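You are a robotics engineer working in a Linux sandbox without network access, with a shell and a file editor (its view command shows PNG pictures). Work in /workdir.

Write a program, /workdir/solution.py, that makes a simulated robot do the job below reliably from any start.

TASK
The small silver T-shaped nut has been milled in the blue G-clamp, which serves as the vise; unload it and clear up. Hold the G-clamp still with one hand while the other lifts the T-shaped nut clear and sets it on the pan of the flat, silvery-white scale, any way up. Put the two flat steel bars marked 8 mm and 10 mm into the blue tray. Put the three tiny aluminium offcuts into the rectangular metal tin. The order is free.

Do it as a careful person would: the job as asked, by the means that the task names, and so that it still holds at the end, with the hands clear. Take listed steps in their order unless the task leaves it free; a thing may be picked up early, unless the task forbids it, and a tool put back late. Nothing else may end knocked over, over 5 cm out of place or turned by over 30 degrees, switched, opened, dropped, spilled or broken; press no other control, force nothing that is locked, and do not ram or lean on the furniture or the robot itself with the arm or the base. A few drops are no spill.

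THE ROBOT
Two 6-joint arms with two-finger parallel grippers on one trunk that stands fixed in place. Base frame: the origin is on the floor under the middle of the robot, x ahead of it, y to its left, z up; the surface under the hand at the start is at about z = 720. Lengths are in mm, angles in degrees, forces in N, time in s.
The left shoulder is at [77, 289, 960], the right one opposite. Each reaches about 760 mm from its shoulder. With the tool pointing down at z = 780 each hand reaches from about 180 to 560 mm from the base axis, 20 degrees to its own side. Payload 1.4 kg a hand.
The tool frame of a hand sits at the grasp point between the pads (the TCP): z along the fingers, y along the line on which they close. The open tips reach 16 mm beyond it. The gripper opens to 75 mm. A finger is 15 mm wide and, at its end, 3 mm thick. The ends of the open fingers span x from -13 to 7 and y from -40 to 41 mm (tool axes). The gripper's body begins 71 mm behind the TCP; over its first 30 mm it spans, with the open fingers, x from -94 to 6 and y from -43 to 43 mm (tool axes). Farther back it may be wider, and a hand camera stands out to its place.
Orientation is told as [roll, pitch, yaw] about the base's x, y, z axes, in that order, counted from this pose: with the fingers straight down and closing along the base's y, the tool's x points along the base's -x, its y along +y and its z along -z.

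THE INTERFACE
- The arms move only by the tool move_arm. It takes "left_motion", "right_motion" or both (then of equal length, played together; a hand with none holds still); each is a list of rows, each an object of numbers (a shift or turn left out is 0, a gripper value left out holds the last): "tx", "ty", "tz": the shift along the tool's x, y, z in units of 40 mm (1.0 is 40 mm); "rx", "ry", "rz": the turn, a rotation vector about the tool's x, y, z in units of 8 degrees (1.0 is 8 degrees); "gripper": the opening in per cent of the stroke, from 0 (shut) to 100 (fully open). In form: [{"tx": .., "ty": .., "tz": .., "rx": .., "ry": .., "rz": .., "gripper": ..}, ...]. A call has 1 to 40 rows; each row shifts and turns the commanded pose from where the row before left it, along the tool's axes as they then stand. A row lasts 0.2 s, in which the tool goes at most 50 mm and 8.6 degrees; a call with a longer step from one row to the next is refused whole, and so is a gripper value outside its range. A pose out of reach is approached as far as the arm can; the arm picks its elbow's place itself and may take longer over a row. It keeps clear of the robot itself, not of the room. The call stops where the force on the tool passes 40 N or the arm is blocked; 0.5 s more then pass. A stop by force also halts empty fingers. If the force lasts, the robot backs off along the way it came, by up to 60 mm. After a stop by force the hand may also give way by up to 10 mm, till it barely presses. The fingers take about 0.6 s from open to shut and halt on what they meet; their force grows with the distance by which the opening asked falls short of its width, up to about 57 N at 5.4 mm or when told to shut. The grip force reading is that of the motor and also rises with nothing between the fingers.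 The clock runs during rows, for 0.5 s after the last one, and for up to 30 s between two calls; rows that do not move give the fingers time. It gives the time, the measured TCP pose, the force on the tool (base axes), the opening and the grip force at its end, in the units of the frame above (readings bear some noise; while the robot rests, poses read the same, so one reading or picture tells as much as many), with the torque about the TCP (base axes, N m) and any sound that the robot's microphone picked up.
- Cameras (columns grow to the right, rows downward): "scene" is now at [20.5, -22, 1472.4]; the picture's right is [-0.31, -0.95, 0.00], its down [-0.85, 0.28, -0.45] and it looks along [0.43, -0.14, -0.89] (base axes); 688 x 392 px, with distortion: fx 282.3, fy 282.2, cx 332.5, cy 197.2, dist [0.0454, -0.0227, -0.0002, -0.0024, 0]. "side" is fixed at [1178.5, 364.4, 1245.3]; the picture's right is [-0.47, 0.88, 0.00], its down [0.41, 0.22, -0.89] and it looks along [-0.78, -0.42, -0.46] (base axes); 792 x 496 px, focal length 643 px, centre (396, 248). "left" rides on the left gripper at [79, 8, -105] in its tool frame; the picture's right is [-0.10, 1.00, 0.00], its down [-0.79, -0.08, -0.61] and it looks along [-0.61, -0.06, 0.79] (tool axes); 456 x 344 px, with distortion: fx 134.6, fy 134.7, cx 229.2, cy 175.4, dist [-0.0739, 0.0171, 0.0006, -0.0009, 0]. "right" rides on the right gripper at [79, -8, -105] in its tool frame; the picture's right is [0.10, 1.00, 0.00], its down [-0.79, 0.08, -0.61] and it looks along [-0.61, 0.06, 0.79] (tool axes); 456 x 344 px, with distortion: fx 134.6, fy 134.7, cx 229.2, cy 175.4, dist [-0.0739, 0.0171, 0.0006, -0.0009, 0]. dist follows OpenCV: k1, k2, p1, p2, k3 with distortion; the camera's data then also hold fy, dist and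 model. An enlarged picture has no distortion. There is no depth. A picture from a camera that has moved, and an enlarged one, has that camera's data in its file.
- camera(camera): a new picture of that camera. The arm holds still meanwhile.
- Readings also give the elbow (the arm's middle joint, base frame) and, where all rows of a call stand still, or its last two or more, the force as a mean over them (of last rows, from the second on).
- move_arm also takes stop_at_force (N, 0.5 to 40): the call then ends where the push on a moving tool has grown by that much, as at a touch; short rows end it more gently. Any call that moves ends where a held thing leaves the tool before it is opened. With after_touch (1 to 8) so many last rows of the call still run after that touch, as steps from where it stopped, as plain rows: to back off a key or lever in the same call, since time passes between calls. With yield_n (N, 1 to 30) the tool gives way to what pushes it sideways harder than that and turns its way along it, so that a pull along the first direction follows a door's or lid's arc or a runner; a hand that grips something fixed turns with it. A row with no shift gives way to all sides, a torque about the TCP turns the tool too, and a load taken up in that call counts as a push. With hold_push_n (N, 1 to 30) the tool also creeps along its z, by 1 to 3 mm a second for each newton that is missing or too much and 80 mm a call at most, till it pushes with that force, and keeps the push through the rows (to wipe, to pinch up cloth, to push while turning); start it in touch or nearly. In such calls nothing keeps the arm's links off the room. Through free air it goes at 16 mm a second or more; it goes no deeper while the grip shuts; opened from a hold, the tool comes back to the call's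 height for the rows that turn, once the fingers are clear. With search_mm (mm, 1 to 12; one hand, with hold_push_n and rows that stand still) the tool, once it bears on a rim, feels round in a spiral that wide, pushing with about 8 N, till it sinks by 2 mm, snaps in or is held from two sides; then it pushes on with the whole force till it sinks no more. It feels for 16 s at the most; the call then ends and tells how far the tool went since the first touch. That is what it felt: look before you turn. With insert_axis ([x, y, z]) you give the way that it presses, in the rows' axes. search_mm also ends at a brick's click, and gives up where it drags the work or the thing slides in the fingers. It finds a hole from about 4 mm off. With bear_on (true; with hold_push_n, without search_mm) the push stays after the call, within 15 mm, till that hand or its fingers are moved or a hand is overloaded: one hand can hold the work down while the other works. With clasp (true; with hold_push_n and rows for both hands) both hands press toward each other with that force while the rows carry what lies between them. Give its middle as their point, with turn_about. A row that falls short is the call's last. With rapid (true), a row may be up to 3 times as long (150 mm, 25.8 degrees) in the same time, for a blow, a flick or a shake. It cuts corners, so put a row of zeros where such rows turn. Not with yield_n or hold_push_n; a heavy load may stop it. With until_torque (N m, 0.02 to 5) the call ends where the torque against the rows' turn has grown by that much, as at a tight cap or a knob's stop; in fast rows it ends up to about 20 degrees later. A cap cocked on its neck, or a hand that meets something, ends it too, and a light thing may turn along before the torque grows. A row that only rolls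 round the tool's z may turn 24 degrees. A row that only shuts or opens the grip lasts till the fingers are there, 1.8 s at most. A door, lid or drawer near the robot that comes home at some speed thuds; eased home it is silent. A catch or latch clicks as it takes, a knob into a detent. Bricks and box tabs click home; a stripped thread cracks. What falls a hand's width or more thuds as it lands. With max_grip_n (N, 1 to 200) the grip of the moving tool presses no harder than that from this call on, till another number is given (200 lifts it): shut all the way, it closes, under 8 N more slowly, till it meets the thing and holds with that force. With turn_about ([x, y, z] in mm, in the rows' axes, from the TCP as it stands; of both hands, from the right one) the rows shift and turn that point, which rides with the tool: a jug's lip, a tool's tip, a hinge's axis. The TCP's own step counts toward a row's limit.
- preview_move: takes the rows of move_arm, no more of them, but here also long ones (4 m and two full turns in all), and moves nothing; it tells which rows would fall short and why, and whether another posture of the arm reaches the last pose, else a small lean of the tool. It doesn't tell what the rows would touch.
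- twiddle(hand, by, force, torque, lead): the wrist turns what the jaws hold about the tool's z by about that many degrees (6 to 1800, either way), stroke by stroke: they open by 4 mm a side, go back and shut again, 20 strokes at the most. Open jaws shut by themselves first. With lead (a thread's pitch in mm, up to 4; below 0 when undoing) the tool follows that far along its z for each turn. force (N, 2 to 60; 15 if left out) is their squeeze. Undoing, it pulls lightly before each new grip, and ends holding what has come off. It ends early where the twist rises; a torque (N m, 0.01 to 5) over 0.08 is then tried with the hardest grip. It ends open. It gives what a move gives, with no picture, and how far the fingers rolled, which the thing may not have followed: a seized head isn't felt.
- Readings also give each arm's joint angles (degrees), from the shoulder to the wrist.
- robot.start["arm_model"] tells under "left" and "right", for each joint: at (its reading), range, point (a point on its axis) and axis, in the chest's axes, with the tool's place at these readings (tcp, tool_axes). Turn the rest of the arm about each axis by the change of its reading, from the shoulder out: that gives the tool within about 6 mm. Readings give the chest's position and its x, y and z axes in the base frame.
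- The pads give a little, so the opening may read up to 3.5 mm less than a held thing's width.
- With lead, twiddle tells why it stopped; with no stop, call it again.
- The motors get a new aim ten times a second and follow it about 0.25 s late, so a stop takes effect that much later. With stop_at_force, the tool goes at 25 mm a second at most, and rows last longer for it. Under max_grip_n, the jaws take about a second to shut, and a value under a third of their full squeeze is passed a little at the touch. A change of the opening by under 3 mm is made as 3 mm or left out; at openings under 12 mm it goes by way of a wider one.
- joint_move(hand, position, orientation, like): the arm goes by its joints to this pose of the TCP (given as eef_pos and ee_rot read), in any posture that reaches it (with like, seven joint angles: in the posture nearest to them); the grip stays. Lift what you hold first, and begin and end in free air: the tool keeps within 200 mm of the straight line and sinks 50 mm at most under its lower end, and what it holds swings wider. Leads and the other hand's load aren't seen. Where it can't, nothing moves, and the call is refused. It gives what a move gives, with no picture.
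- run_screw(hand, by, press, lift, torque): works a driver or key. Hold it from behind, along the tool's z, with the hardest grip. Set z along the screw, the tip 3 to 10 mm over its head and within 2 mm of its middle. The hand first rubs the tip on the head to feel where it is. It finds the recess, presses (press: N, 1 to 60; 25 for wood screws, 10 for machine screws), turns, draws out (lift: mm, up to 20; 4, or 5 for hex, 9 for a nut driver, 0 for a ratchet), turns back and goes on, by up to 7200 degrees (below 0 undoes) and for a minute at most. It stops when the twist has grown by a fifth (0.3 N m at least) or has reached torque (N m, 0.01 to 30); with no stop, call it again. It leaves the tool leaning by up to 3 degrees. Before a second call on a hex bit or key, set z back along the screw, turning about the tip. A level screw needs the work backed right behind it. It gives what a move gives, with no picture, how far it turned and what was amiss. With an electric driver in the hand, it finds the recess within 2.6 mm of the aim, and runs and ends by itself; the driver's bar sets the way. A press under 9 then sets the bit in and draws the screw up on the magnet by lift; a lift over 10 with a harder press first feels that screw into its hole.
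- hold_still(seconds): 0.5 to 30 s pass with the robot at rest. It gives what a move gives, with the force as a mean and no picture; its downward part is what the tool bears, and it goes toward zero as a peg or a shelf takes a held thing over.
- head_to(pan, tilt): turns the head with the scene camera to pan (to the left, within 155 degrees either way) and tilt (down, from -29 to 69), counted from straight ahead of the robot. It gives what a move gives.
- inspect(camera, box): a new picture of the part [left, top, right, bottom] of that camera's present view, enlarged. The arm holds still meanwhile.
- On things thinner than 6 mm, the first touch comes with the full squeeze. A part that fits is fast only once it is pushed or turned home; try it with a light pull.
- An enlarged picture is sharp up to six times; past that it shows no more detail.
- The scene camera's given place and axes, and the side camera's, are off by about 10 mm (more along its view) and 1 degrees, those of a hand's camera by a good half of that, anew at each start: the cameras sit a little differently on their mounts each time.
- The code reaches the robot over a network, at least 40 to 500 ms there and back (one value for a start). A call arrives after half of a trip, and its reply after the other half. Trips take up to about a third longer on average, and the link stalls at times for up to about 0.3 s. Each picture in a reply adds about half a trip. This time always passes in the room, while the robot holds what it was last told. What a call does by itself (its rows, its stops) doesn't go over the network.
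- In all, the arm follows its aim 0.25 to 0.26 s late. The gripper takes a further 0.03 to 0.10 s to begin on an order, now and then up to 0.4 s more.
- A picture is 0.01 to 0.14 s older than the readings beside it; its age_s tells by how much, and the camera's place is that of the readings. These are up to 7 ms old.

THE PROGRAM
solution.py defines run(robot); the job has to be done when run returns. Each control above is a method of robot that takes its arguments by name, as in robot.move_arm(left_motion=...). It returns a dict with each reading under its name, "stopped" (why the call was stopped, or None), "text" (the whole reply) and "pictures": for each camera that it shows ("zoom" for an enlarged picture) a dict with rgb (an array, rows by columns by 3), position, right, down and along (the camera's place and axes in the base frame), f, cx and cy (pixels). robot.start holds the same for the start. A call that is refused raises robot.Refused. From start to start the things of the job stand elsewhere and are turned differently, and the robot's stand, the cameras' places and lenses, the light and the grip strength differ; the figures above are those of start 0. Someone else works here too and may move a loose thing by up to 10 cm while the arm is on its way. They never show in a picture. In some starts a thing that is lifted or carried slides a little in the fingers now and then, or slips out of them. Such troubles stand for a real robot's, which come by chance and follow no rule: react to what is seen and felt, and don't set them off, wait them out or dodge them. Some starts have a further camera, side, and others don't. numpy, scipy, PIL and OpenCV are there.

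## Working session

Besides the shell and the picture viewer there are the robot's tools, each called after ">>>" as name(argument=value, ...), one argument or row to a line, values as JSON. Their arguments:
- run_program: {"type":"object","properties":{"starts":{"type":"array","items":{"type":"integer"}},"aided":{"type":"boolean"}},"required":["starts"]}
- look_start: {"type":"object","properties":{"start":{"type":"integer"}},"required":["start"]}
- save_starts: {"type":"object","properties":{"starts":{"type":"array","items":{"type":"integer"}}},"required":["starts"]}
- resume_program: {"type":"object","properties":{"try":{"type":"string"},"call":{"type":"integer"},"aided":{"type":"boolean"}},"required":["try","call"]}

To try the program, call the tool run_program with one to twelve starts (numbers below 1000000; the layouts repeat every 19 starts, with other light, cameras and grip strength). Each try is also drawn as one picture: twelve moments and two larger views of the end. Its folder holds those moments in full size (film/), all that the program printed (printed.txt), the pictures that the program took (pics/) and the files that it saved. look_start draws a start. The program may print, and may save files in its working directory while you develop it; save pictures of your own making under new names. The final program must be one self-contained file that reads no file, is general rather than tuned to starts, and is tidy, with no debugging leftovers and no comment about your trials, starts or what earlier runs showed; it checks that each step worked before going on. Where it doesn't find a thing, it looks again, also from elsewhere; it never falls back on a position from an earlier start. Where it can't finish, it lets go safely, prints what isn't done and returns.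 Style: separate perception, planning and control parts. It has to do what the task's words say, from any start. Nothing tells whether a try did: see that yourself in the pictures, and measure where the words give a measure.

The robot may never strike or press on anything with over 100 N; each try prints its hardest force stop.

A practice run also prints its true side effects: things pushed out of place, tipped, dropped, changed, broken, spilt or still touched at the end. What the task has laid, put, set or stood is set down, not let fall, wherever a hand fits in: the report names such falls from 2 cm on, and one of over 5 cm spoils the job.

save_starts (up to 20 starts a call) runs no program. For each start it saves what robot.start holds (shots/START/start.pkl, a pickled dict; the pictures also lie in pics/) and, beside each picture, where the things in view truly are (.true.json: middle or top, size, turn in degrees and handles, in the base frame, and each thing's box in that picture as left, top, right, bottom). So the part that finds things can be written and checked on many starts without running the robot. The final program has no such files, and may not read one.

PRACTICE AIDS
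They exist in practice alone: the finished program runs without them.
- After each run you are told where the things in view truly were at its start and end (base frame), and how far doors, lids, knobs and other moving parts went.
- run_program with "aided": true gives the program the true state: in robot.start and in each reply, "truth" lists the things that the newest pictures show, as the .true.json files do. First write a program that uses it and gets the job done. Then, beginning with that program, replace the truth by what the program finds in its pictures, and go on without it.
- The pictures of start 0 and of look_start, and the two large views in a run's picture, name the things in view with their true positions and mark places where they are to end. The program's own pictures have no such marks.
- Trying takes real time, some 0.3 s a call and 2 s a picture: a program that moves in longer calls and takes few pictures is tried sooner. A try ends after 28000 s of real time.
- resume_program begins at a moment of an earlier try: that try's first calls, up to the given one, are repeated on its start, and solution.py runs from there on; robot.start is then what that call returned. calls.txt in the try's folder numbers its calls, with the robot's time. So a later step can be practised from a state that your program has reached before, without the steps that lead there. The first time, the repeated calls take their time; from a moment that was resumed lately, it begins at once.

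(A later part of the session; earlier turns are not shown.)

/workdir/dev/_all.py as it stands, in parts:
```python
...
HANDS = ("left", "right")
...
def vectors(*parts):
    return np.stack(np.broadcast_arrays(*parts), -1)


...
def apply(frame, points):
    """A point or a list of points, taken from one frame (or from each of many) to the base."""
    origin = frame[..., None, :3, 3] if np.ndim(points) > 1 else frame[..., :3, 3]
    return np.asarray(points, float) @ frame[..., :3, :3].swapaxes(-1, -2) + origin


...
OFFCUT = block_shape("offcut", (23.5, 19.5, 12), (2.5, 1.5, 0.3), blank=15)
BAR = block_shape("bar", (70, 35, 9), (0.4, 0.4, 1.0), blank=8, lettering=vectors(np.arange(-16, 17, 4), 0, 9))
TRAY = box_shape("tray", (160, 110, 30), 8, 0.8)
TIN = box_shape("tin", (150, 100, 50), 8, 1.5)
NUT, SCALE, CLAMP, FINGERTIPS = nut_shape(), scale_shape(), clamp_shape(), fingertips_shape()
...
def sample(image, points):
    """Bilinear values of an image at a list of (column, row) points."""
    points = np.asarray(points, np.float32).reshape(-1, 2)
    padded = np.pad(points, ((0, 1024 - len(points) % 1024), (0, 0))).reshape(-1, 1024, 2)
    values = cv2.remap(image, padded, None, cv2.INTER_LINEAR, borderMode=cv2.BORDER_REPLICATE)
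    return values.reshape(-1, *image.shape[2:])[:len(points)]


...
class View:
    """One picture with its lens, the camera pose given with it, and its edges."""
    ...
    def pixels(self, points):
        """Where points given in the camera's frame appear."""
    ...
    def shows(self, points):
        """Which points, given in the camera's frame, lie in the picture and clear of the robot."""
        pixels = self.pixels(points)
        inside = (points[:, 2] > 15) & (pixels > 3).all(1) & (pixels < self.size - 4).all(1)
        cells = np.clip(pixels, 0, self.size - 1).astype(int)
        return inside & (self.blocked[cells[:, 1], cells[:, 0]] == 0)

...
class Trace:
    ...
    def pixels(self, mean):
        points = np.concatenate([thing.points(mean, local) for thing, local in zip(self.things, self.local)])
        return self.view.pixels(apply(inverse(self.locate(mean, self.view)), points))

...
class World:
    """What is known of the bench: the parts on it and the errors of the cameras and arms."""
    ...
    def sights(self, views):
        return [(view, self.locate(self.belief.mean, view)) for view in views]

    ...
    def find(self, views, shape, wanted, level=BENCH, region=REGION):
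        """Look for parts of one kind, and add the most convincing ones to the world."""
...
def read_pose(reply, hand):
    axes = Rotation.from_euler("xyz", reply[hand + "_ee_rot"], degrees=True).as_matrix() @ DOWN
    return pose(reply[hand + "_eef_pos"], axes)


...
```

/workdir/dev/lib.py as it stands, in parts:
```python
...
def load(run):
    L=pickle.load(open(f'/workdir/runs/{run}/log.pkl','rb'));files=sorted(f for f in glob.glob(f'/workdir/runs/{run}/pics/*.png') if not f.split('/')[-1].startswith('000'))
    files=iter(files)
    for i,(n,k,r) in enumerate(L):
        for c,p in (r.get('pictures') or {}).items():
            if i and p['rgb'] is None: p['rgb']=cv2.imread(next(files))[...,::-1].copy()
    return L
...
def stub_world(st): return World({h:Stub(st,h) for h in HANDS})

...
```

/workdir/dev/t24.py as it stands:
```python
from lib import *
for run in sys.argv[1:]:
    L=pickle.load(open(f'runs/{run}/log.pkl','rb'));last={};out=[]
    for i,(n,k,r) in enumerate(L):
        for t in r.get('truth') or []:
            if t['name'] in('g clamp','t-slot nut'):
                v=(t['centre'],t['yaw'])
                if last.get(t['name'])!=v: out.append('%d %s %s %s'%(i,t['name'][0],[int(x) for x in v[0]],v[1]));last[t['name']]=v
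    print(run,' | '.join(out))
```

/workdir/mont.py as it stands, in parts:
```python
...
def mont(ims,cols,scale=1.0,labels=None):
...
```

```bash
cd /workdir; for s in 11 15; do echo == $s; grep -B9 -A14 'STOPPED' runs/016_start$s/dbg.txt | grep -v '^  File\|^    \|^Trace' | cut -c1-230; done; grep -B4 -A22 'Trouble' runs/016_start1003/dbg.txt | cut -c1-230
```

```text
== 11
[108 169s] TAKE bar right c0.0 l19 r0 s0 m18 o58 w34
[109 178s]  travel right to [ 562.4 -187.7  810.5] err [-0.8 -1.5  0.5] open 58.0
[111 178s] observe right tray 0.66/152(3.8 1.2 0°) clamp 0.54/138(4.9 0.5 -0°) tin 0.54/26(5.1 3.5 0°) nut 0.52/93(4.7 0.9 -1°) bar 0.92/200(3.0 0.9 -1°) bar 0.67/30(3.6 1.9 0°)
[112 181s]   step right to [ 562.4 -187.7  763.5] err [-0.6 -0.5 -1.3] ang 0.2 open 58.0
[113 181s] observe right tray 0.46/50(3.7 1.2 0°) clamp 0.70/88(4.8 0.5 -0°) nut 0.76/81(4.6 0.9 -1°) bar 0.77/104(3.0 0.9 -1°) bar 0.83/21(3.6 1.9 0°)
[114 182s]   step right to [ 562.3 -187.7  754.5] err [-0.4 -0.6 -0.5] ang 0.1 open 58.0
[115 184s]   step right to [ 562.5 -187.5  745.7] err [ 1.2 -0.3  0.6] ang 0.3 open 58.0
[116 185s]   step right to [ 562.  -187.4  738.4] err [-0.9 -0.3 -0.4] ang 0.3 open 57.9
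[117 186s] grip right 0 -> 34.1
[118 188s] STOPPED move_arm stopped in row 6 (right hand): the held thing left the tool; the commanded pose is now the measured one
[118 188s] TEXT move_arm stopped in row 6 (right hand): the held thing left the tool; the commanded pose is now the measured one
[118 188s] PRINT Trouble: the right arm stopped in row 6 (right hand): the held thing left the tool; the commanded pose is now the measured one
[119 189s] grip right 16 -> 15.9
[120 198s]  travel right to [  68.5 -544.3  999.4] err [-0.1  2.   0.3] open 15.9
[136 200s]   accept scale 0.92 
[136 200s] find scale [ 463. -401.]
[136 200s] find tray 
[136 200s]   accept clamp 0.92 (4.4 0.5 0°)
[136 200s] find clamp [504. -53.](4.4 0.5 0°)
[136 200s]   accept tin 0.85 (4.6 3.9 0°)
[136 200s] find tin [475. 259.](4.6 3.9 0°)
[136 200s]   accept nut 0.83 (4.8 0.9 -1°)
[136 200s] find nut [557. -65.](4.8 0.9 -1°)
[136 200s]   accept bar 0.97 (1.3 1.1 -0°)
== 15
[104 169s] TAKE bar left c0.1 l14 r0 s-1 m46 o59 w34
[105 178s]  travel left to [351.9 147.3 810.4] err [ 1.9 -1.2 -2.3] open 60.1
[107 178s] observe left tray 0.92/62(2.1 3.3 1°) clamp 0.64/181(1.2 4.0 0°) tin 0.80/5(-2.9 5.0 -0°) nut 0.53/63(1.6 5.1 1°) bar 0.87/197(-0.9 4.1 1°)
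[108 181s]   step left to [351.5 147.2 763.4] err [-1.5  1.  -1.7] ang 0.5 open 60.1
[109 181s] observe left clamp 0.52/83(1.2 4.0 0°) nut 0.87/77(1.5 5.2 1°) bar 0.91/103(-0.9 4.2 1°)
[110 182s]   step left to [351.5 147.3 754.4] err [-1.   1.4 -2.6] ang 0.3 open 60.1
[111 184s]   step left to [351.9 146.7 746.4] err [-1.   0.7 -2.3] ang 0.6 open 60.1
[112 185s]   step left to [352.1 146.6 739.9] err [-1.3  1.6 -1.4] ang 0.4 open 60.1
[113 187s] grip left 0 -> 34.3
[114 189s] STOPPED move_arm stopped in row 5 (left hand): the held thing left the tool; the commanded pose is now the measured one
[114 189s] TEXT move_arm stopped in row 5 (left hand): the held thing left the tool; the commanded pose is now the measured one
[114 189s] PRINT Trouble: the left arm stopped in row 5 (left hand): the held thing left the tool; the commanded pose is now the measured one
[115 190s] grip left 16 -> 16.0
[116 197s]  travel left to [  77.2  525.2 1001.7] err [ 0.2 -1.3  1.8] open 16.0
[132 199s]   accept scale 0.86 
[132 199s] find scale [ 463. -320.]
[132 199s]   accept tray 0.90 (1.5 3.5 1°)
[132 199s] find tray [ 411. -135.](1.5 3.5 1°)
[132 199s]   accept clamp 0.93 (0.7 4.1 0°)
[132 199s] find clamp [501.  30.](0.7 4.1 0°)
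[132 199s]   accept tin 0.93 (-3.0 5.3 -0°)
[132 199s] find tin [361. 326.](-3.0 5.3 -0°)
[132 199s]   accept nut 0.72 (1.4 5.2 1°)
[132 199s] find nut [553.  18.](1.4 5.2 1°)
--
[181 294s] TAKE nut right c9.0 l26 r9 s2 m22 o41 w22
[182 303s]  travel right to [550.7  15.7 814.1] err [-0.4  2.3  3.5] open 41.0
[184 303s] observe right clamp 0.84/281(1.5 4.6 0°) nut 0.68/200(1.8 5.6 1°)
[185 305s]   step right to [550.5  16.3 785.1] err [-2.2  2.2  0.7] ang 0.2 open 41.0
[186 305s] observe right clamp 0.86/143(1.5 4.6 0°) nut 0.68/84(1.7 5.5 1°)
[187 307s]   step right to [550.4  16.1 758.1] err [-2.6  0.6 -1.6] ang 0.4 open 41.0
[188 309s]   step right to [551.4  15.9 749.8] err [0.9 2.2 1.3] ang 0.5 open 41.0
[189 310s]   step right to [550.6  15.1 742. ] err [-1.9  1.2 -0.6] ang 0.3 open 41.0
[190 311s] grip right 0 -> 21.4
[191 313s] STOPPED move_arm stopped in row 6 (right hand): the held thing left the tool; the commanded pose is now the measured one
[191 313s] TEXT move_arm stopped in row 6 (right hand): the held thing left the tool; the commanded pose is now the measured one
[191 313s] PRINT Trouble: the right arm stopped in row 6 (right hand): the held thing left the tool; the commanded pose is now the measured one
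[192 314s] grip left 37 -> 37.1
[193 315s] grip right 16 -> 16.0
[194 324s]  travel right to [  49.6 -568.3  999.5] err [ 2.   2.2 -0.7] open 16.0
[197 334s]  travel left to [  77.9  523.6 1002.7] err [-0.2  1.3  1.2] open 37.1
[213 336s]   accept scale 0.85 
[213 336s] find scale [ 464. -320.]
[213 336s]   accept tray 0.85 (2.4 3.5 1°)
[213 336s] find tray [ 412. -136.](2.4 3.5 1°)
[213 336s]   accept clamp 0.92 (1.6 4.2 1°)
[213 336s] find clamp [507.  33.](1.6 4.2 1°)
[213 336s]   accept tin 0.91 (-1.4 4.7 -0°)
[213 336s] find tin [363. 326.](-1.4 4.7 -0°)
[44 70s] observe left scale 0.18/29(3.1 2.9 1°) tray 0.99/139(1.0 2.9 1°) clamp 0.73/385(0.1 3.8 0°) nut 0.74/85(0.3 5.0 0°) bar 0.56/43(-2.0 4.0 1°) bar 0.95/132(1.0 4.8 0°) offcut 0.74/61(-1.5 6.6 0°) offcut 0.77/80(-1.2 5.3 1°)
[44 70s] TAKE offcut left c0.1 l26 r0 s0 m-3 o46 w22
[45 76s]  travel left to [658.4 242.7 810.5] err [-1.6  1.   1.1] open 47.2
[47 76s] observe left offcut 0.17/98(-1.5 6.6 0°)
[47 76s] PRINT Trouble: the offcut is not where it was
[48 84s]  travel left to [  73.6  527.2 1004. ] err [-0.4 -1.3  0.5] open 47.2
[64 86s]   accept scale 0.90 
[64 86s] find scale [ 462. -320.]
[64 86s]   accept tray 0.86 (0.7 3.1 1°)
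[64 86s] find tray [ 411. -136.](0.7 3.1 1°)
[64 86s]   accept clamp 0.93 (-0.1 3.9 0°)
[64 86s] find clamp [500.  30.](-0.1 3.9 0°)
[64 86s]   accept tin 0.91 (-3.6 5.4 -0°)
[64 86s] find tin [360. 326.](-3.6 5.4 -0°)
[64 86s]   accept nut 0.76 (0.6 5.1 0°)
[64 86s] find nut [553.  18.](0.6 5.1 0°)
[64 86s]   accept bar 1.07 (1.0 5.0 0°)
[64 86s]   accept bar 1.05 (-1.5 4.1 1°)
[64 86s] find bar [556. -75.](1.1 5.0 0°) [351. 144.](-1.5 4.1 1°)
[64 86s]   accept offcut 0.94 (-1.0 6.7 -1°)
[64 86s]   accept offcut 0.90 (-0.7 5.5 1°)
[64 86s]   accept offcut 0.90 (-0.8 4.8 1°)
[64 86s] find offcut [663. 244.](-0.9 6.7 -1°) [551. 134.](-0.7 5.5 1°) [510. 134.](-0.8 4.8 1°)
[64 86s] TAKE offcut left c0.1 l26 r0 s-1 m-1 o46 w22
[65 104s]  travel left to [658.8 243.  810.5] err [ 3.2 -1.6  0.4] open 47.2
[67 104s] observe left offcut 0.92/99(-0.4 7.6 -0°)
[68 106s]   step left to [659.4 243.9 766.5] err [ -3.2   0.4 -11.9] ang 1.1 open 47.2
```

```bash
cd /workdir; tail -12 runs/016_start15/dbg.txt | cut -c1-200; sed -n '/^\[65 /,/^\[80 /p' runs/016_start1003/dbg.txt | cut -c1-200; python3 mont.py v/a.png 1 0.6 runs/016_start1003/ob_047.jpg runs/016_start1003/ob_067.jpg; cat mont.py; cat dev/t16.py
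```

```text
[194 324s]  travel right to [  49.6 -568.3  999.5] err [ 2.   2.2 -0.7] open 16.0
[197 334s]  travel left to [  77.9  523.6 1002.7] err [-0.2  1.3  1.2] open 37.1
[213 336s]   accept scale 0.85 
[213 336s] find scale [ 464. -320.]
[213 336s]   accept tray 0.85 (2.4 3.5 1°)
[213 336s] find tray [ 412. -136.](2.4 3.5 1°)
[213 336s]   accept clamp 0.92 (1.6 4.2 1°)
[213 336s] find clamp [507.  33.](1.6 4.2 1°)
[213 336s]   accept tin 0.91 (-1.4 4.7 -0°)
[213 336s] find tin [363. 326.](-1.4 4.7 -0°)
[213 336s] find nut 
[213 336s] END cpu 60 real 631 mem 582
[65 104s]  travel left to [658.8 243.  810.5] err [ 3.2 -1.6  0.4] open 47.2
[67 104s] observe left offcut 0.92/99(-0.4 7.6 -0°)
[68 106s]   step left to [659.4 243.9 766.5] err [ -3.2   0.4 -11.9] ang 1.1 open 47.2
[71 108s] observe left offcut 0.94/49(-0.5 8.2 -0°)
[72 109s]   step left to [659.3 244.5 754.5] err [-1.8 -0.1 -3.5] ang 0.6 open 47.2
[73 110s]   step left to [660.  244.6 746.7] err [ 0.1  0.3 -1.4] ang 0.3 open 47.2
[74 111s]   step left to [659.6 244.4 739.7] err [ 0.  -1.3  0.7] ang 0.1 open 47.2
[75 112s] grip left 0 -> 22.0
[76 115s]   step left to [661.2 244.  809.4] err [-0.5 -0.1 -0.5] ang 0.3 open 22.0
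[76 115s] SET tin c0.0 [-0. -1.  5.]
[77 120s]  travel left to [357.  327.5 815.7] err [-1.6  0.3 -0.4] open 22.0
[78 120s] observe left tray 0.86/16(1.8 3.6 1°) clamp 0.55/155(0.6 4.7 0°) tin 0.96/114(-3.5 6.3 -0°) nut 0.67/38(1.2 6.0 0°) bar 0.54/33(1.7 5.8 0°) bar 0.95/97(-1.4 4.7 1°) offcut 0.87/20(-0.3 6.5 1
[79 122s]   step left to [357.2 327.3 788.7] err [-1.5 -0.2 -2.6] ang 0.6 open 22.0
[80 124s]   step left to [357.8 327.4 762.7] err [-3.1 -0.2 -3.4] ang 0.7 open 22.0
import sys,cv2,numpy as np
def mont(ims,cols,scale=1.0,labels=None):
    ims=[cv2.imread(i) if isinstance(i,str) else i for i in ims]
    if scale!=1: ims=[cv2.resize(i,None,fx=scale,fy=scale,interpolation=cv2.INTER_AREA if scale<1 else cv2.INTER_CUBIC) for i in ims]
    h=max(i.shape[0] for i in ims); w=max(i.shape[1] for i in ims)
    rows=(len(ims)+cols-1)//cols
    out=np.zeros((rows*h,cols*w,3),np.uint8)
    for k,i in enumerate(ims):
        if i.ndim==2: i=cv2.cvtColor(i,cv2.COLOR_GRAY2BGR)
        r,c=divmod(k,cols); out[r*h:r*h+i.shape[0],c*w:c*w+i.shape[1]]=i
        if labels: cv2.putText(out,str(labels[k]),(c*w+3,r*h+14),0,0.45,(0,0,255),1)
    return out
if __name__=='__main__':
    fs=sys.argv[4:]
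    cv2.imwrite(sys.argv[1],mont(fs,int(sys.argv[2]),float(sys.argv[3]),[f.split('/')[-1][:-4] for f in fs]))
from lib import *
old=World.try_thing
def tt(s,*a,**k):
    t=old(s,*a,**k);LOG.append(t.likeness);return t
World.try_thing=tt
for d in sys.argv[1:]:
    d=d.split('/')[-1];L=load(d);st=L[0][2];W=stub_world(st);n0=int(d.split('start')[1]);t0=time.time()
    vs=[View(r['pictures']['zoom'],'scene') for n,k,r in L[1:] if n=='inspect' and k.get('camera')=='scene']
    line=d
    for sh,want in((SCALE,1),(TRAY,1),(CLAMP,1),(TIN,1),(NUT,1),(BAR,2),(OFFCUT,3)):
        LOG=[];f=W.find(vs,sh,want);n=3+2*want
        line+=' | %s%s '%(sh.name[:3],'' if len(f)==want else '!!!')+' '.join('%d'%(100*x) for x in sorted(LOG[:-len(f) or None])[::-1][:want+1])
    print(line,'%.0fs'%(time.time()-t0))
```

View /workdir/v/a.png

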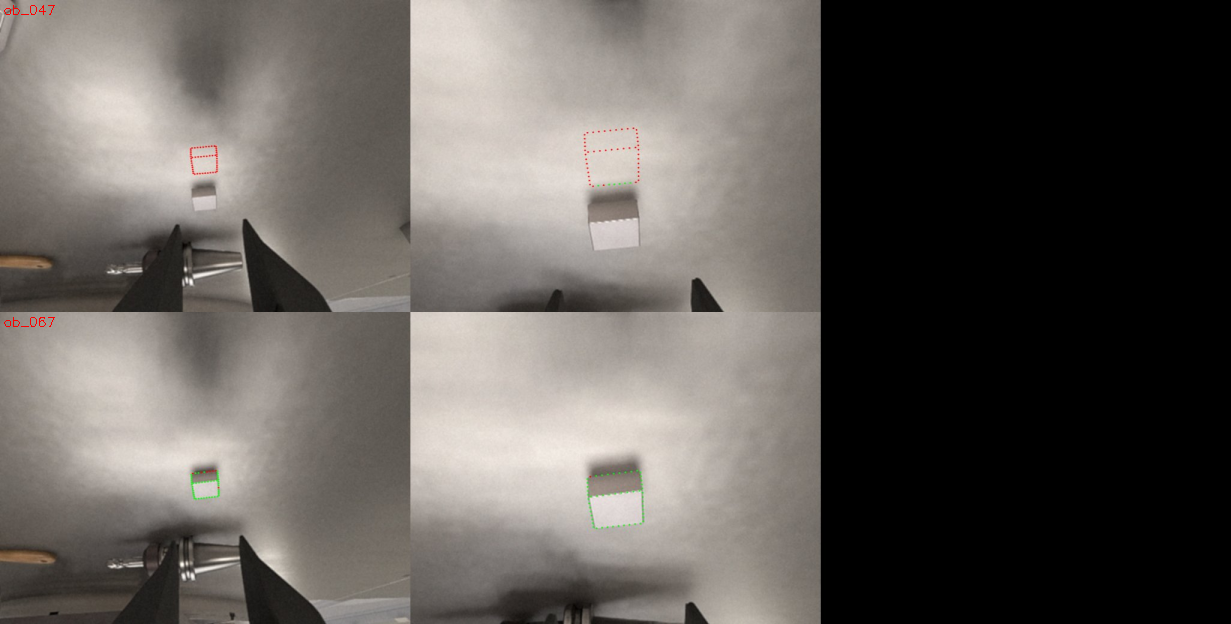

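```bash
cd /workdir; cat > dev/t28.py <<'E'
from lib import *
L=pickle.load(open(f'runs/{sys.argv[1]}/log.pkl','rb'));h=sys.argv[2]
for i in map(int,sys.argv[3:]):
    n,k,r=L[i];p=(r.get('pictures') or {}).get('zoom')
    print(i,n,r.get('time_s'),r.get(h+'_eef_pos'),r.get(h+'_ee_rot'),r.get(h+'_joint angles'),r.get(h+'_wrist_force'),k.get('box'),p and (np.round(p['position']),np.round(p['along'],2),p.get('age_s')),[t['centre'] for t in r.get('truth') or [] if 'offcut'==t['name'][-6:]])
E
python3 dev/t28.py 016_start1003 left 45 46 47 65 66 67 68 69 70 71
```

```text
45 move_arm 76.1 [660.7, 232.5, 820.0] [-3.5, -31.6, 12.9] [7.1, 67.8, 0.0, 38.8, 42.4, 96.9, 17.0] [-14.9, 1.5, -0.7] None None [[664.0, 237.0, 726.0], [511.0, 129.0, 726.0], [552.0, 128.0, 726.0]]
46 inspect None None None None None [97, 21, 366, 223] (array([538., 219., 867.]), array([ 0.93,  0.1 , -0.35]), 0.029) [[664.0, 237.0, 726.0], [511.0, 129.0, 726.0], [552.0, 128.0, 726.0]]
47 inspect None None None None None [165, 72, 299, 173] (array([538., 219., 867.]), array([ 0.93,  0.1 , -0.35]), 0.045) [[664.0, 237.0, 726.0], [511.0, 129.0, 726.0], [552.0, 128.0, 726.0]]
65 move_arm 104.0 [666.0, 229.9, 819.4] [-3.7, -32.9, 10.3] [7.1, 67.8, 0.0, 39.4, 40.2, 95.8, 14.7] [1.8, 0.6, 0.6] None None [[664.0, 237.0, 726.0], [511.0, 129.0, 726.0], [552.0, 128.0, 726.0]]
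66 inspect None None None None None [100, 18, 368, 220] (array([542., 222., 864.]), array([ 0.94,  0.06, -0.33]), 0.051) [[664.0, 237.0, 726.0], [511.0, 129.0, 726.0], [552.0, 128.0, 726.0]]
67 inspect None None None None None [167, 68, 301, 169] (array([542., 222., 864.]), array([ 0.94,  0.06, -0.33]), 0.054) [[664.0, 237.0, 726.0], [511.0, 129.0, 726.0], [552.0, 128.0, 726.0]]
68 move_arm 106.3 [666.3, 233.1, 772.5] [-3.6, -32.4, 10.1] [6.8, 71.2, 0.0, 43.2, 33.5, 95.5, 14.2] [11.0, -2.7, -0.5] None None [[664.0, 237.0, 726.0], [511.0, 129.0, 726.0], [552.0, 128.0, 726.0]]
69 inspect None None None None None [131, 81, 338, 238] (array([541., 226., 816.]), array([ 0.94,  0.06, -0.34]), 0.047) [[664.0, 237.0, 726.0], [511.0, 129.0, 726.0], [552.0, 128.0, 726.0]]
70 hold_still 107.6 [664.3, 233.8, 770.2] [-3.3, -32.1, 10.0] [6.8, 71.1, 0.0, 43.8, 33.3, 95.6, 14.2] [-2.1, -0.4, 0.2] None None [[664.0, 237.0, 726.0], [511.0, 129.0, 726.0], [552.0, 128.0, 726.0]]
71 inspect None None None None None [131, 81, 338, 238] (array([541., 226., 816.]), array([ 0.94,  0.06, -0.34]), 0.028) [[664.0, 237.0, 726.0], [511.0, 129.0, 726.0], [552.0, 128.0, 726.0]]
```

```bash
cd /workdir; cat > dev/t29.py <<'E'
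from lib import *
L=load('016_start1003')
ims=[]
for i in (46,66):
    p=L[i][2]['pictures']['zoom'];print({k:np.round(v,3) for k,v in p.items() if k not in('rgb','model')});ims.append(cv2.resize(p['rgb'][...,::-1],None,fx=1.4,fy=1.4))
cv2.imwrite('v/a.png',mont(ims,2))
for i in (42,45,65): print(L[i][2]['text'][:400].replace('\n',' | '));print(len(L[i][1].get('left_motion',[])))
E
python3 dev/t29.py; sed -n '/^\[2[0-9] /,/^\[48 /p' runs/016_start1003/dbg.txt | cut -c1-260 | grep -v accept
```

```text
{'position': array([538.1, 218.9, 866.6]), 'right': array([-0.11,  0.99, -0.  ]), 'down': array([0.35, 0.04, 0.94]), 'along': array([ 0.93,  0.1 , -0.35]), 'f': np.float64(210.7), 'cx': np.float64(223.2), 'cy': np.float64(264.4), 'age_s': np.float64(0.029)}
{'position': array([542.4, 222. , 863.6]), 'right': array([-0.06,  1.  , -0.  ]), 'down': array([0.33, 0.02, 0.94]), 'along': array([ 0.94,  0.06, -0.33]), 'f': np.float64(211.7), 'cx': np.float64(219.1), 'cy': np.float64(269.7), 'age_s': np.float64(0.051)}
time_s: 69.8 | left_eef_pos: [394.6, 11.1, 856.4] | left_ee_rot: [-6.6, -43.3, 0.6] | left_wrist_force: [0.0, 0.9, 0.3] | left_mean force: [-1.16, 1.5, 0.71] | left_ft_torque: [0.07, 0.02, -0.03] | left_opening: 74.9 | left_grasp_force: 0.1 | left_joint angles: [46.9, 21.4, 0.0, 116.1, 5.5, 115.1, 36.3] | left_elbow: [139.0, 215.0, 1205.9] | right_eef_pos: [60.4, -550.5, 999.5] | right_ee_rot: [-0.1, -0.1, -89.9] | right
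21
time_s: 76.1 | left_eef_pos: [660.7, 232.5, 820.0] | left_ee_rot: [-3.5, -31.6, 12.9] | left_wrist_force: [-14.9, 1.5, -0.7] | left_mean force: [-15.35, 1.9, -0.1] | left_ft_torque: [-0.04, -0.13, 0.04] | left_opening: 47.2 | left_grasp_force: 0.2 | left_joint angles: [7.1, 67.8, 0.0, 38.8, 42.4, 96.9, 17.0] | left_elbow: [321.9, 266.9, 1060.0] | right_eef_pos: [60.4, -550.6, 999.6] | right_ee_rot: [-0.1, -0.1, -89.9] | 
18
time_s: 104.0 | left_eef_pos: [666.0, 229.9, 819.4] | left_ee_rot: [-3.7, -32.9, 10.3] | left_wrist_force: [1.8, 0.6, 0.6] | left_mean force: [-8.25, 1.25, -0.02] | left_ft_torque: [0.01, 0.05, 0.0] | left_opening: 47.2 | left_grasp_force: 0.0 | left_joint angles: [7.1, 67.8, 0.0, 39.4, 40.2, 95.8, 14.7] | left_elbow: [321.9, 267.1, 1059.8] | right_eef_pos: [60.4, -550.5, 999.7] | right_ee_rot: [-0.1, -0.2, -89.9] | righ
35
[24 16s] find scale [ 461. -332.]
[24 16s] find tray [ 408. -148.](-2.0 -8.7 1°)
[24 16s] find clamp [500.  21.](-0.4 -5.3 0°)
[24 16s] find tin [357. 316.](-6.7 -5.1 0°)
[24 16s] find nut [550.   8.](-1.6 -4.6 0°)
[24 16s] find bar [349. 134.](-3.6 -5.6 1°) [554. -85.](-1.0 -5.2 0°)
[24 16s] find offcut [661. 234.](-3.4 -3.4 -0°) [549. 124.](-2.8 -4.3 1°) [508. 124.](-2.8 -5.0 1°)
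[25 33s]  travel right to [ 425.1 -233.   888.9] err [ 0.4  1.1 -2.1] open 74.9
[27 33s] observe right scale 0.97/297(9.0 1.6 1°) tray 0.98/256(5.2 1.1 1°) clamp 0.61/237(2.8 2.9 1°) nut 0.60/121(3.2 4.7 1°) bar 0.92/78(4.8 4.5 1°) offcut 0.79/20(-0.8 7.5 0°) offcut 0.63/23(0.6 5.2 1°) offcut 0.88/27(0.4 4.1 1°)
[28 39s]  travel right to [ 382.7 -176.6  888.6] err [1.2 0.1 0.4] open 74.9
[30 39s] observe right scale 0.98/97(7.8 2.8 1°) tray 0.92/279(5.4 2.6 1°) clamp 0.68/193(4.1 3.8 0°) tin 0.74/36(-0.8 4.4 0°) bar 0.92/31(1.8 3.7 1°) bar 0.84/152(5.5 4.9 0°) offcut 0.56/12(2.8 5.6 1°) offcut 0.81/16(2.6 4.8 0°)
[31 44s]  travel right to [397.5  15.4 855.6] err [-0.9 -0.8 -2.7] open 74.9
[33 44s] observe right scale 0.59/19(7.5 4.3 1°) tray 0.94/140(5.2 4.2 1°) clamp 0.67/387(4.0 5.2 0°) nut 0.72/78(4.4 6.5 0°) bar 0.82/92(1.8 5.2 1°) bar 0.98/154(5.3 6.3 0°) offcut 0.73/49(2.4 8.4 -0°) offcut 0.77/66(2.8 6.9 1°) offcut 0.88/82(2.6 6.2 1°)
[34 53s]  travel right to [  53.9 -566.3  999.6] err [0.9 0.6 0.3] open 74.9
[36 60s]  travel left to [426.4 185.4 886.7] err [ 1.5 -1.3 -1.4] open 74.9
[38 60s] observe left scale 0.78/39 tray 0.92/97(1.6 2.9 1°) clamp 0.76/220(0.7 3.8 0°) tin 0.82/115(-3.8 4.9 0°) bar 0.94/178(-1.4 4.0 1°) bar 0.83/19(1.7 4.8 0°) offcut 0.91/65(-0.6 5.4 1°) offcut 0.79/75(-0.6 4.9 0°)
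[39 64s]  travel left to [331.4 354.4 881.3] err [-0.5  0.5  0.9] open 74.9
[41 64s] observe left tray 0.91/21(1.7 2.9 1°) clamp 0.47/82(0.4 4.0 0°) tin 0.90/251(-4.8 4.5 0°) nut 0.56/29(0.7 5.3 0°) bar 0.82/72(-1.9 3.8 1°) bar 0.54/20(1.7 5.1 0°) offcut 0.88/16(-1.1 5.6 1°) offcut 0.62/38(-1.0 5.1 1°)
[42 70s]  travel left to [400.7  34.4 845.6] err [ 0.3 -1.5 -0.5] open 74.9
[44 70s] observe left scale 0.18/29(3.1 2.9 1°) tray 0.99/139(1.0 2.9 1°) clamp 0.73/385(0.1 3.8 0°) nut 0.74/85(0.3 5.0 0°) bar 0.56/43(-2.0 4.0 1°) bar 0.95/132(1.0 4.8 0°) offcut 0.74/61(-1.5 6.6 0°) offcut 0.77/80(-1.2 5.3 1°) offcut 0.81/98(-1.1 4.9 1°)
[44 70s] TAKE offcut left c0.1 l26 r0 s0 m-3 o46 w22
[45 76s]  travel left to [658.4 242.7 810.5] err [-1.6  1.   1.1] open 47.2
[47 76s] observe left offcut 0.17/98(-1.5 6.6 0°)
[47 76s] PRINT Trouble: the offcut is not where it was
[48 84s]  travel left to [  73.6  527.2 1004. ] err [-0.4 -1.3  0.5] open 47.2
```

View /workdir/v/a.png

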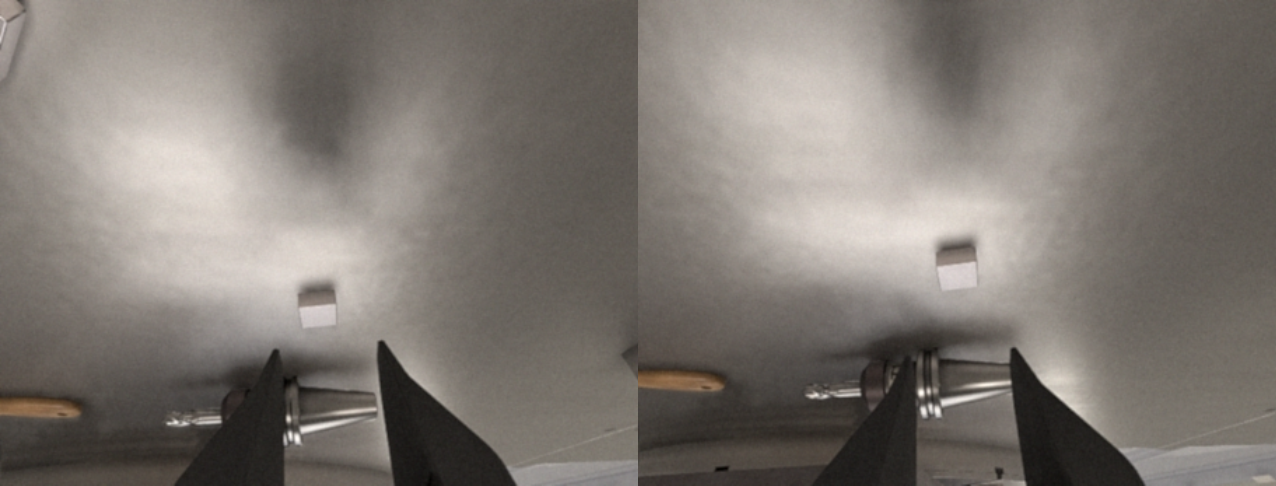

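```bash
cd /workdir; cat > dev/t30.py <<'E'
from lib import *
# t30 RUN first last : redo a survey
old=World.try_thing
def tt(s,views,shape,place,*a,**k):
    t=old(s,views,shape,place,*a,**k);LOG.append((t.likeness,place));return t
World.try_thing=tt
L=load(sys.argv[1]);W=stub_world(L[0][2])
vs=[View(r['pictures']['zoom'],'scene') for n,k,r in L[int(sys.argv[2]):int(sys.argv[3])+1] if n=='inspect' and k.get('camera')=='scene']
for sh,want in((SCALE,1),(TRAY,1),(CLAMP,1),(TIN,1),(NUT,1),(BAR,2),(OFFCUT,3)):
    LOG=[];f=W.find(vs,sh,want)
    print(sh.name,len(f),[(round(float(a),2),[int(x) for x in p[:2]]) for a,p in LOG[:3+2*want]])
def ortho(W,vs,x0,x1,y0,y1,s,z=730):
    g=vectors(*np.meshgrid(np.arange(x1,x0,-1/s),np.arange(y1,y0,-1/s),indexing='ij'),z);out=np.zeros(g.shape,np.uint8)
    for v,c in W.sights(vs):
        l=apply(inverse(c),g.reshape(-1,3));ok=v.shows(l);out.reshape(-1,3)[ok]=sample(v.rgb,v.pixels(l[ok]))
    return out[...,::-1]
if len(sys.argv)>4: cv2.imwrite(sys.argv[4],ortho(W,vs,*map(float,sys.argv[5:10])))
E
python3 dev/t30.py 016_start11 121 136 v/a.png 280 640 -330 60 1.5; python3 dev/t30.py 016_start15 198 213 v/b.png 440 620 -60 120 3.25; python3 mont.py v/c.png 2 1 v/a.png v/b.png
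```

```text
scale 1 [(0.92, [482, -405]), (0.29, [422, -160]), (0.32, [412, -602]), (0.4, [630, -775]), (0.29, [392, 662])]
tray 1 [(0.82, [415, -172]), (-1.0, [497, 277]), (-1.0, [762, -705]), (-1.0, [360, -165]), (-1.0, [387, -717])]
clamp 1 [(0.92, [515, -42]), (0.31, [505, 275]), (0.4, [445, 255]), (0.22, [705, 632]), (0.25, [477, 222])]
tin 1 [(0.87, [477, 265]), (0.37, [740, -692]), (0.34, [435, 250]), (0.33, [365, 717]), (0.27, [367, -697])]
nut 1 [(0.83, [561, -57]), (0.26, [817, 224]), (0.19, [786, 194]), (0.21, [791, 215]), (0.21, [823, 202])]
bar 2 [(0.97, [562, -177]), (0.6, [452, 60]), (0.31, [807, 290]), (0.17, [809, 209]), (-0.16, [778, 218]), (0.34, [716, 647]), (0.2, [763, -673])]
offcut 0 [(0.35, [740, -664]), (0.2, [689, -240]), (0.15, [813, -664]), (0.27, [822, 223]), (0.11, [150, 545]), (0.09, [153, -500]), (0.09, [150, 525]), (0.07, [802, 314]), (0.2, [185, -522])]
scale 1 [(0.9, [465, -325]), (0.33, [395, -87]), (0.3, [400, -602]), (0.3, [610, -775]), (0.33, [400, -770])]
tray 1 [(0.81, [415, -132]), (-1.0, [377, 340]), (-1.0, [360, -132]), (-1.0, [347, -582]), (-1.0, [377, 735])]
clamp 1 [(0.92, [505, 27]), (0.25, [360, 342]), (0.31, [342, 295]), (0.22, [692, 617]), (0.29, [385, 282])]
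tin 1 [(0.92, [362, 322]), (0.3, [727, -695]), (0.22, [230, -40]), (0.36, [357, 705]), (0.29, [355, -705])]
nut 0 [(0.5, [546, 23]), (0.28, [811, 213]), (0.31, [806, 188]), (0.24, [816, 190]), (0.29, [784, 204])]
bar 0 [(0.17, [801, 198]), (0.36, [158, -537]), (-0.2, [790, 212]), (0.31, [799, 278]), (0.03, [770, 209]), (0.09, [749, -678]), (0.01, [785, -183])]
offcut 0 [(0.34, [792, 204]), (-0.27, [179, -664]), (0.14, [728, -670]), (0.3, [818, 188]), (0.03, [177, -508]), (0.1, [808, 185]), (0.15, [813, 211]), (-0.15, [181, 511]), (-0.18, [183, 733])]
```

View /workdir/v/c.png

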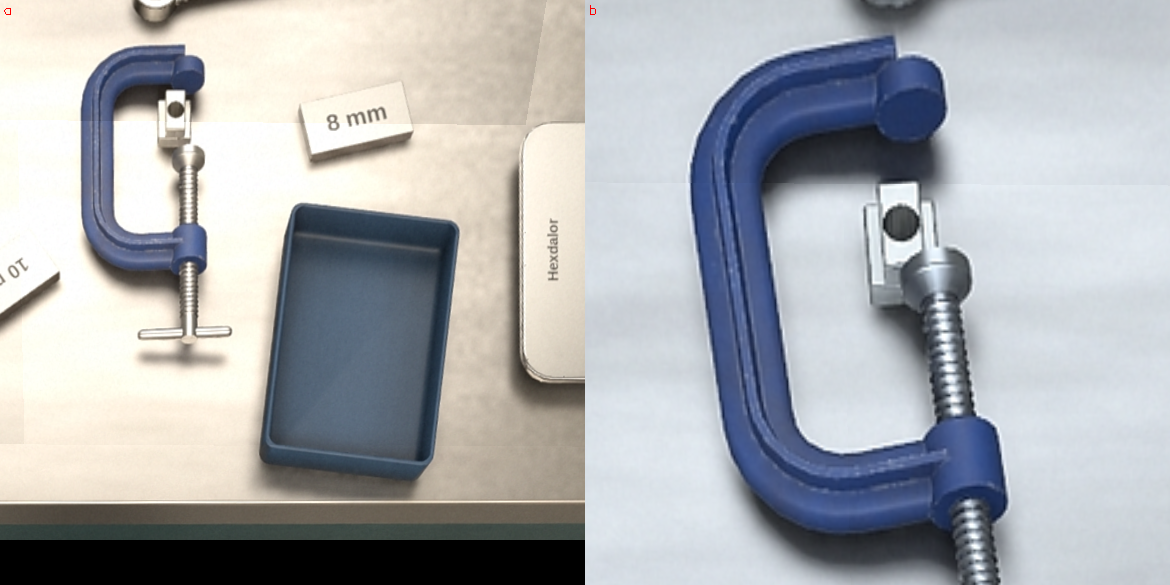

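```bash
cd /workdir; for s in 9 10 14 15 16 18 101 1003; do echo "== $s $(python3 dev/t24.py 016_start$s | tr '|' '\n' | grep ' g ' | head -4 | tr '\n' '|')"; grep -A10 'TAKE clamp' runs/016_start$s/dbg.txt | grep 'TAKE\|grip\|step' | sed -n '1p;5,7p' | cut -c1-120; done
cat > dev/t31.py <<'E'
from lib import *
# where the held part is in the read tool frame while carried
for run in sys.argv[1:]:
    L=pickle.load(open(f'runs/{run}/log.pkl','rb'));held=None;out=[]
    for i,(n,k,r) in enumerate(L):
        if n!='move_arm': continue
        h=[x for x in HANDS if x+'_motion' in k][0];rows=k[h+'_motion'];T=read_pose(r,h)
        ts=[t for t in r.get('truth') or [] if t['name'] in('t-slot nut','steel parallel','aluminium offcut')]
        loc=[apply(inverse(T),t['centre']) for t in ts]
        if len(rows)==1 and rows[0].get('gripper')==0 and loc and min(map(np.linalg.norm,loc))<35:
            held=h;ref=min(loc,key=np.linalg.norm);dev=[]
        elif held==h and len(rows)==1: out.append('%.0f'%max(dev+[0]));held=None
        elif held==h and loc: dev.append(np.linalg.norm(min(loc,key=np.linalg.norm)-ref))
    print(run,out)
E
python3 dev/t31.py $(cd runs; ls -d 015* 016*)
```

```text
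== 9 016_start9 0 g [550, 30, 733] 0.0 | 161 g [552, 32, 733] 4.0 | 162 g [552, 32, 733] 5.0 | 173 g [552, 31, 733] 5.0 |
[151 274s] TAKE clamp left c13.7 l50 r19 s-12 m32 o45 w21
[160 292s]   step left to [497.7  60.1 744.5] err [ 0.2 -0.8 -0.2] ang 0.2 open 45.4
[161 293s] grip left 0 -> 20.9
[161 293s] TAKE nut right c14.8 l35 r10 s11 m26 o49 w22
== 10 016_start10 0 g [450, -184, 733] 0.0 | 171 g [450, -185, 733] 0.0 | 181 g [451, -185, 733] 0.0|
[150 297s] TAKE clamp left c8.8 l46 r17 s-34 m34 o42 w21
[159 318s]   step left to [ 417.9 -145.7  745.1] err [0.6 0.7 0.6] ang 0.3 open 42.8
[160 319s] grip left 0 -> 20.9
[160 319s] TAKE nut right c5.5 l13 r5 s4 m58 o47 w21
== 14 016_start14 0 g [500, -63, 733] 0.0 | 159 g [501, -63, 734] 1.0 | 182 g [501, -64, 733] 1.0|
[149 290s] TAKE clamp left c7.9 l49 r15 s-34 m11 o39 w21
[158 310s]   step left to [478.5 -21.6 743.1] err [ 0.2  1.  -1.1] ang 0.4 open 38.9
[159 312s] grip left 0 -> 21.3
[159 312s] TAKE nut right c5.7 l14 r8 s-1 m17 o45 w21
== 15 016_start15 0 g [500, 26, 733] 0.0 | 181 g [505, 29, 734] 8.0 | 182 g [505, 29, 733] 8.0 |
[172 268s] TAKE clamp left c8.2 l50 r17 s-11 m32 o45 w21
[180 293s]   step left to [464.3  58.  745.3] err [ 0.3 -0.9 -1.3] ang 0.2 open 45.2
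[181 294s] grip left 0 -> 21.1
[181 294s] TAKE nut right c9.0 l26 r9 s2 m22 o41 w22
== 16 016_start16 0 g [500, -64, 733] 0.0 | 161 g [499, -62, 734] 0.0 | 186 g [500, -64, 733] 0.0|
[150 251s] TAKE clamp left c6.9 l49 r12 s-35 m10 o43 w21
[159 269s]   step left to [480.4 -26.8 742.7] err [ 2.2 -1.   1.9] ang 0.8 open 44.1
[160 270s]   step left to [479.5 -26.2 741.6] err [0.8 0.5 0.6] ang 0.2 open 44.1
[161 272s] grip left 0 -> 21.3
== 18 016_start18 0 g [450, -100, 733] 0.0 | 166 g [453, -101, 733] 2.0 |
[156 247s] TAKE clamp left c7.6 l50 r15 s-33 m23 o44 w21
[165 264s]   step left to [420.3 -62.2 744.3] err [-0.3  1.1 -1.5] ang 0.5 open 45.0
[166 265s] grip left 0 -> 21.3
[166 265s] TAKE nut right c6.8 l13 r10 s-1 m52 o44 w21
== 101 016_start101 0 g [550, -240, 733] 0.0 | 171 g [547, -241, 734] -6.0 | 196 g [547, -241, 733] -6.0|
[161 303s] TAKE clamp left c18.5 l52 r-20 s-6 m6 o36 w21
[170 323s]   step left to [ 535.1 -202.1  742.6] err [ 0.3 -0.6  1.1] ang 0.2 open 37.7
[171 324s] grip left 0 -> 20.5
[171 324s] TAKE nut right c3.1 l17 r5 s1 m19 o44 w21
== 1003 016_start1003 0 g [500, 26, 733] 0.0 | 177 g [501, 27, 734] 2.0 | 178 g [501, 27, 733] 2.0 | 195 g [502, 27, 733] 2.0|
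[168 247s] TAKE clamp left c13.3 l46 r17 s-10 m37 o40 w21
[176 272s]   step left to [463.8  55.3 745.3] err [ 0.1  1.  -0.7] ang 0.4 open 40.3
[177 272s] grip left 0 -> 21.6
[177 272s] TAKE nut right c8.9 l26 r9 s7 m23 o49 w22
015_start1 ['5', '3', '2', '2', '7', '11']
015_start2 ['7', '10', '5', '14', '6', '13']
015_start3 ['4', '5', '4', '4', '2', '4']
015_start4 ['6', '19', '14', '4', '10', '11']
015_start5 ['5', '6', '6', '7', '6', '0', '5']
015_start6 ['6', '5', '4', '2', '13', '11']
015_start7 ['4', '5', '3', '16', '8', '16']
015_start8 ['14', '9', '12', '2', '7', '6']
016_start10 ['8', '5', '8', '3', '2', '4']
016_start1003 ['13', '14', '19', '19', '6']
016_start101 ['6', '2', '16', '2', '8', '15']
016_start11 ['2', '2', '4', '60']
016_start12 ['4']
016_start13 ['8', '5']
016_start14 ['4', '4', '8', '5', '5', '3']
016_start15 ['10', '9', '15', '49', '16', '60']
016_start16 ['3', '5', '2', '16', '12', '17']
016_start17 ['5', '10']
016_start18 ['4', '4', '4', '5', '6', '6']
016_start9 ['4', '3', '11', '10', '3', '3']
```

```bash
cd /workdir; cat > dev/t32.py <<'E'
from lib import *
for run in sys.argv[1:]:
    L=pickle.load(open(f'runs/{run}/log.pkl','rb'));held=None;out=[]
    for i,(n,k,r) in enumerate(L):
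        if n!='move_arm': continue
        h=[x for x in HANDS if x+'_motion' in k][0];rows=k[h+'_motion'];T=read_pose(r,h)
        ts=[t for t in r.get('truth') or [] if t['name'] in('t-slot nut','steel parallel','aluminium offcut')]
        loc=[apply(inverse(T),t['centre']) for t in ts]
        if len(rows)==1 and rows[0].get('gripper')==0 and loc and min(map(np.linalg.norm,loc))<35:
            held=h;j=np.argmin(np.linalg.norm(loc,axis=1));ref=loc[j];dev=['%d %s %s ref%s'%(i,h[0],ts[j]['name'][-6:],ref.round().astype(int))]
        elif held==h and len(rows)==1: print(run,' '.join(dev));held=None
        elif held==h and loc: dev.append('%d,%d,%d'%tuple((min(loc,key=np.linalg.norm)-ref).round()))
E
python3 dev/t32.py 016_start1003 015_start4 016_start16 016_start101 015_start7
```

```text
016_start1003 75 l offcut ref[21  4 22] 5,2,0 -8,-8,5 -9,-6,4 -10,-7,4 -9,-7,4 -9,-7,5 -9,-7,5 -9,-6,5
016_start1003 97 l offcut ref[15  5 17] 2,0,2 -11,-1,3 -12,-1,2 -13,-1,2 -12,-2,2 -12,-2,2
016_start1003 117 l offcut ref[-9  6 20] 1,0,2 18,-5,-2 17,-6,-2 18,-6,-3 17,-5,-2 18,-6,-2
016_start1003 157 l rallel ref[21  3 14] 1,-1,2 5,18,2 4,16,2 4,17,2 4,17,2 5,18,2
016_start1003 186 r ot nut ref[4 3 7] 3,1,1 -4,-2,-3 -4,-3,-2 -5,-2,-2 -4,-2,-2 -4,-3,-2
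015_start4 54 l offcut ref[10  5 18] 2,1,1 0,-5,0 -2,-6,-1 -2,-6,-1 -2,-4,-1 -2,-4,0 -2,-6,-1
015_start4 75 l offcut ref[ 7 16 21] 3,-2,0 1,-19,-4 0,-18,-6 1,-16,-6 0,-18,-5 1,-18,-6
015_start4 95 l offcut ref[12  6 14] 1,-3,2 -9,-10,1 -9,-10,0 -7,-8,0 -9,-10,0 -8,-8,-1
015_start4 117 r rallel ref[10  2 15] 1,1,2 0,1,4 -1,1,3 -1,1,4 -1,-1,4 -1,0,4
015_start4 137 r rallel ref[ 8 -8 17] 1,1,0 -5,7,-3 -6,7,-4 -5,7,-3 -6,6,-4 -6,6,-3
015_start4 171 r ot nut ref[ 5 -5 12] 1,0,1 3,10,1 1,10,0 2,10,0 2,11,1 1,9,0
016_start16 53 l offcut ref[-1 -5 10] 1,-1,1 0,2,0 0,3,-2 0,3,-2 0,3,-1 -1,3,-1
016_start16 73 l offcut ref[2 0 6] 1,-1,1 -2,-3,3 -2,-2,2 -2,-2,2 -1,0,2 -1,-1,2
016_start16 93 l offcut ref[-1 -1  9] 1,0,0 0,0,1 0,1,1 1,0,1 1,1,1 0,1,1
016_start16 116 r rallel ref[16  6 13] -2,0,2 -7,-11,5 -8,-11,4 -8,-11,4 -8,-13,4 -8,-13,4
016_start16 136 r rallel ref[ 0 -5 19] 2,1,1 7,9,-2 7,8,-4 7,9,-4 6,9,-3 8,8,-4 7,9,-2
016_start16 171 r ot nut ref[  4 -11  16] 1,0,1 -2,16,-3 -3,16,-4 -2,15,-4 -3,16,-4 -2,16,-4 -2,15,-3
016_start101 58 r offcut ref[  8 -13  16] 1,1,0 0,-5,2 -1,-3,1 -1,-4,1 -1,-5,1 -2,-3,0
016_start101 83 l offcut ref[ 2  3 18] 1,-1,-1 -1,0,1 0,-1,-1 1,-2,-1 0,-2,0 0,-2,-1
016_start101 105 r offcut ref[11 -7 14] -2,2,2 -8,-11,5 -9,-12,5 -8,-9,5 -8,-12,5 -9,-13,5 -8,-11,5 -9,-13,5
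016_start101 127 r rallel ref[ 2  6 19] 1,-1,1 0,0,1 -1,-2,0 -1,-2,-1 0,-1,-1 0,-1,-1
016_start101 147 r rallel ref[ 7 -3 11] 0,0,2 7,-1,3 6,-1,2 7,0,2 5,-1,2 7,0,3 6,-1,3
016_start101 182 r ot nut ref[ 5 -3 16] 1,0,2 9,10,4 9,11,3 9,11,3 9,12,3 9,11,3
015_start7 53 l offcut ref[ 8  2 13] 1,0,0 -1,-3,-2 -2,-1,-2 -2,-2,-1 -2,-3,-2 -2,-1,-2
015_start7 73 l offcut ref[ 5 -2 11] 0,0,0 -3,0,1 -4,0,1 -4,1,0 -5,0,0 -4,0,1
015_start7 95 l offcut ref[10  2 10] 1,-1,1 1,-1,-2 0,-1,-2 0,-1,-3 0,-1,-2 0,-1,-2
015_start7 117 r rallel ref[ 13 -11  13] 0,3,1 -7,14,2 -7,13,1 -8,13,1 -8,13,1 -8,13,1
015_start7 137 r rallel ref[ 5  1 15] 0,-1,2 7,3,-1 6,3,-2 7,3,-2 5,4,-2 6,3,-2
015_start7 171 r ot nut ref[ 2 -5 12] 1,0,1 2,14,3 2,15,3 1,16,2 1,14,2 1,16,2
```

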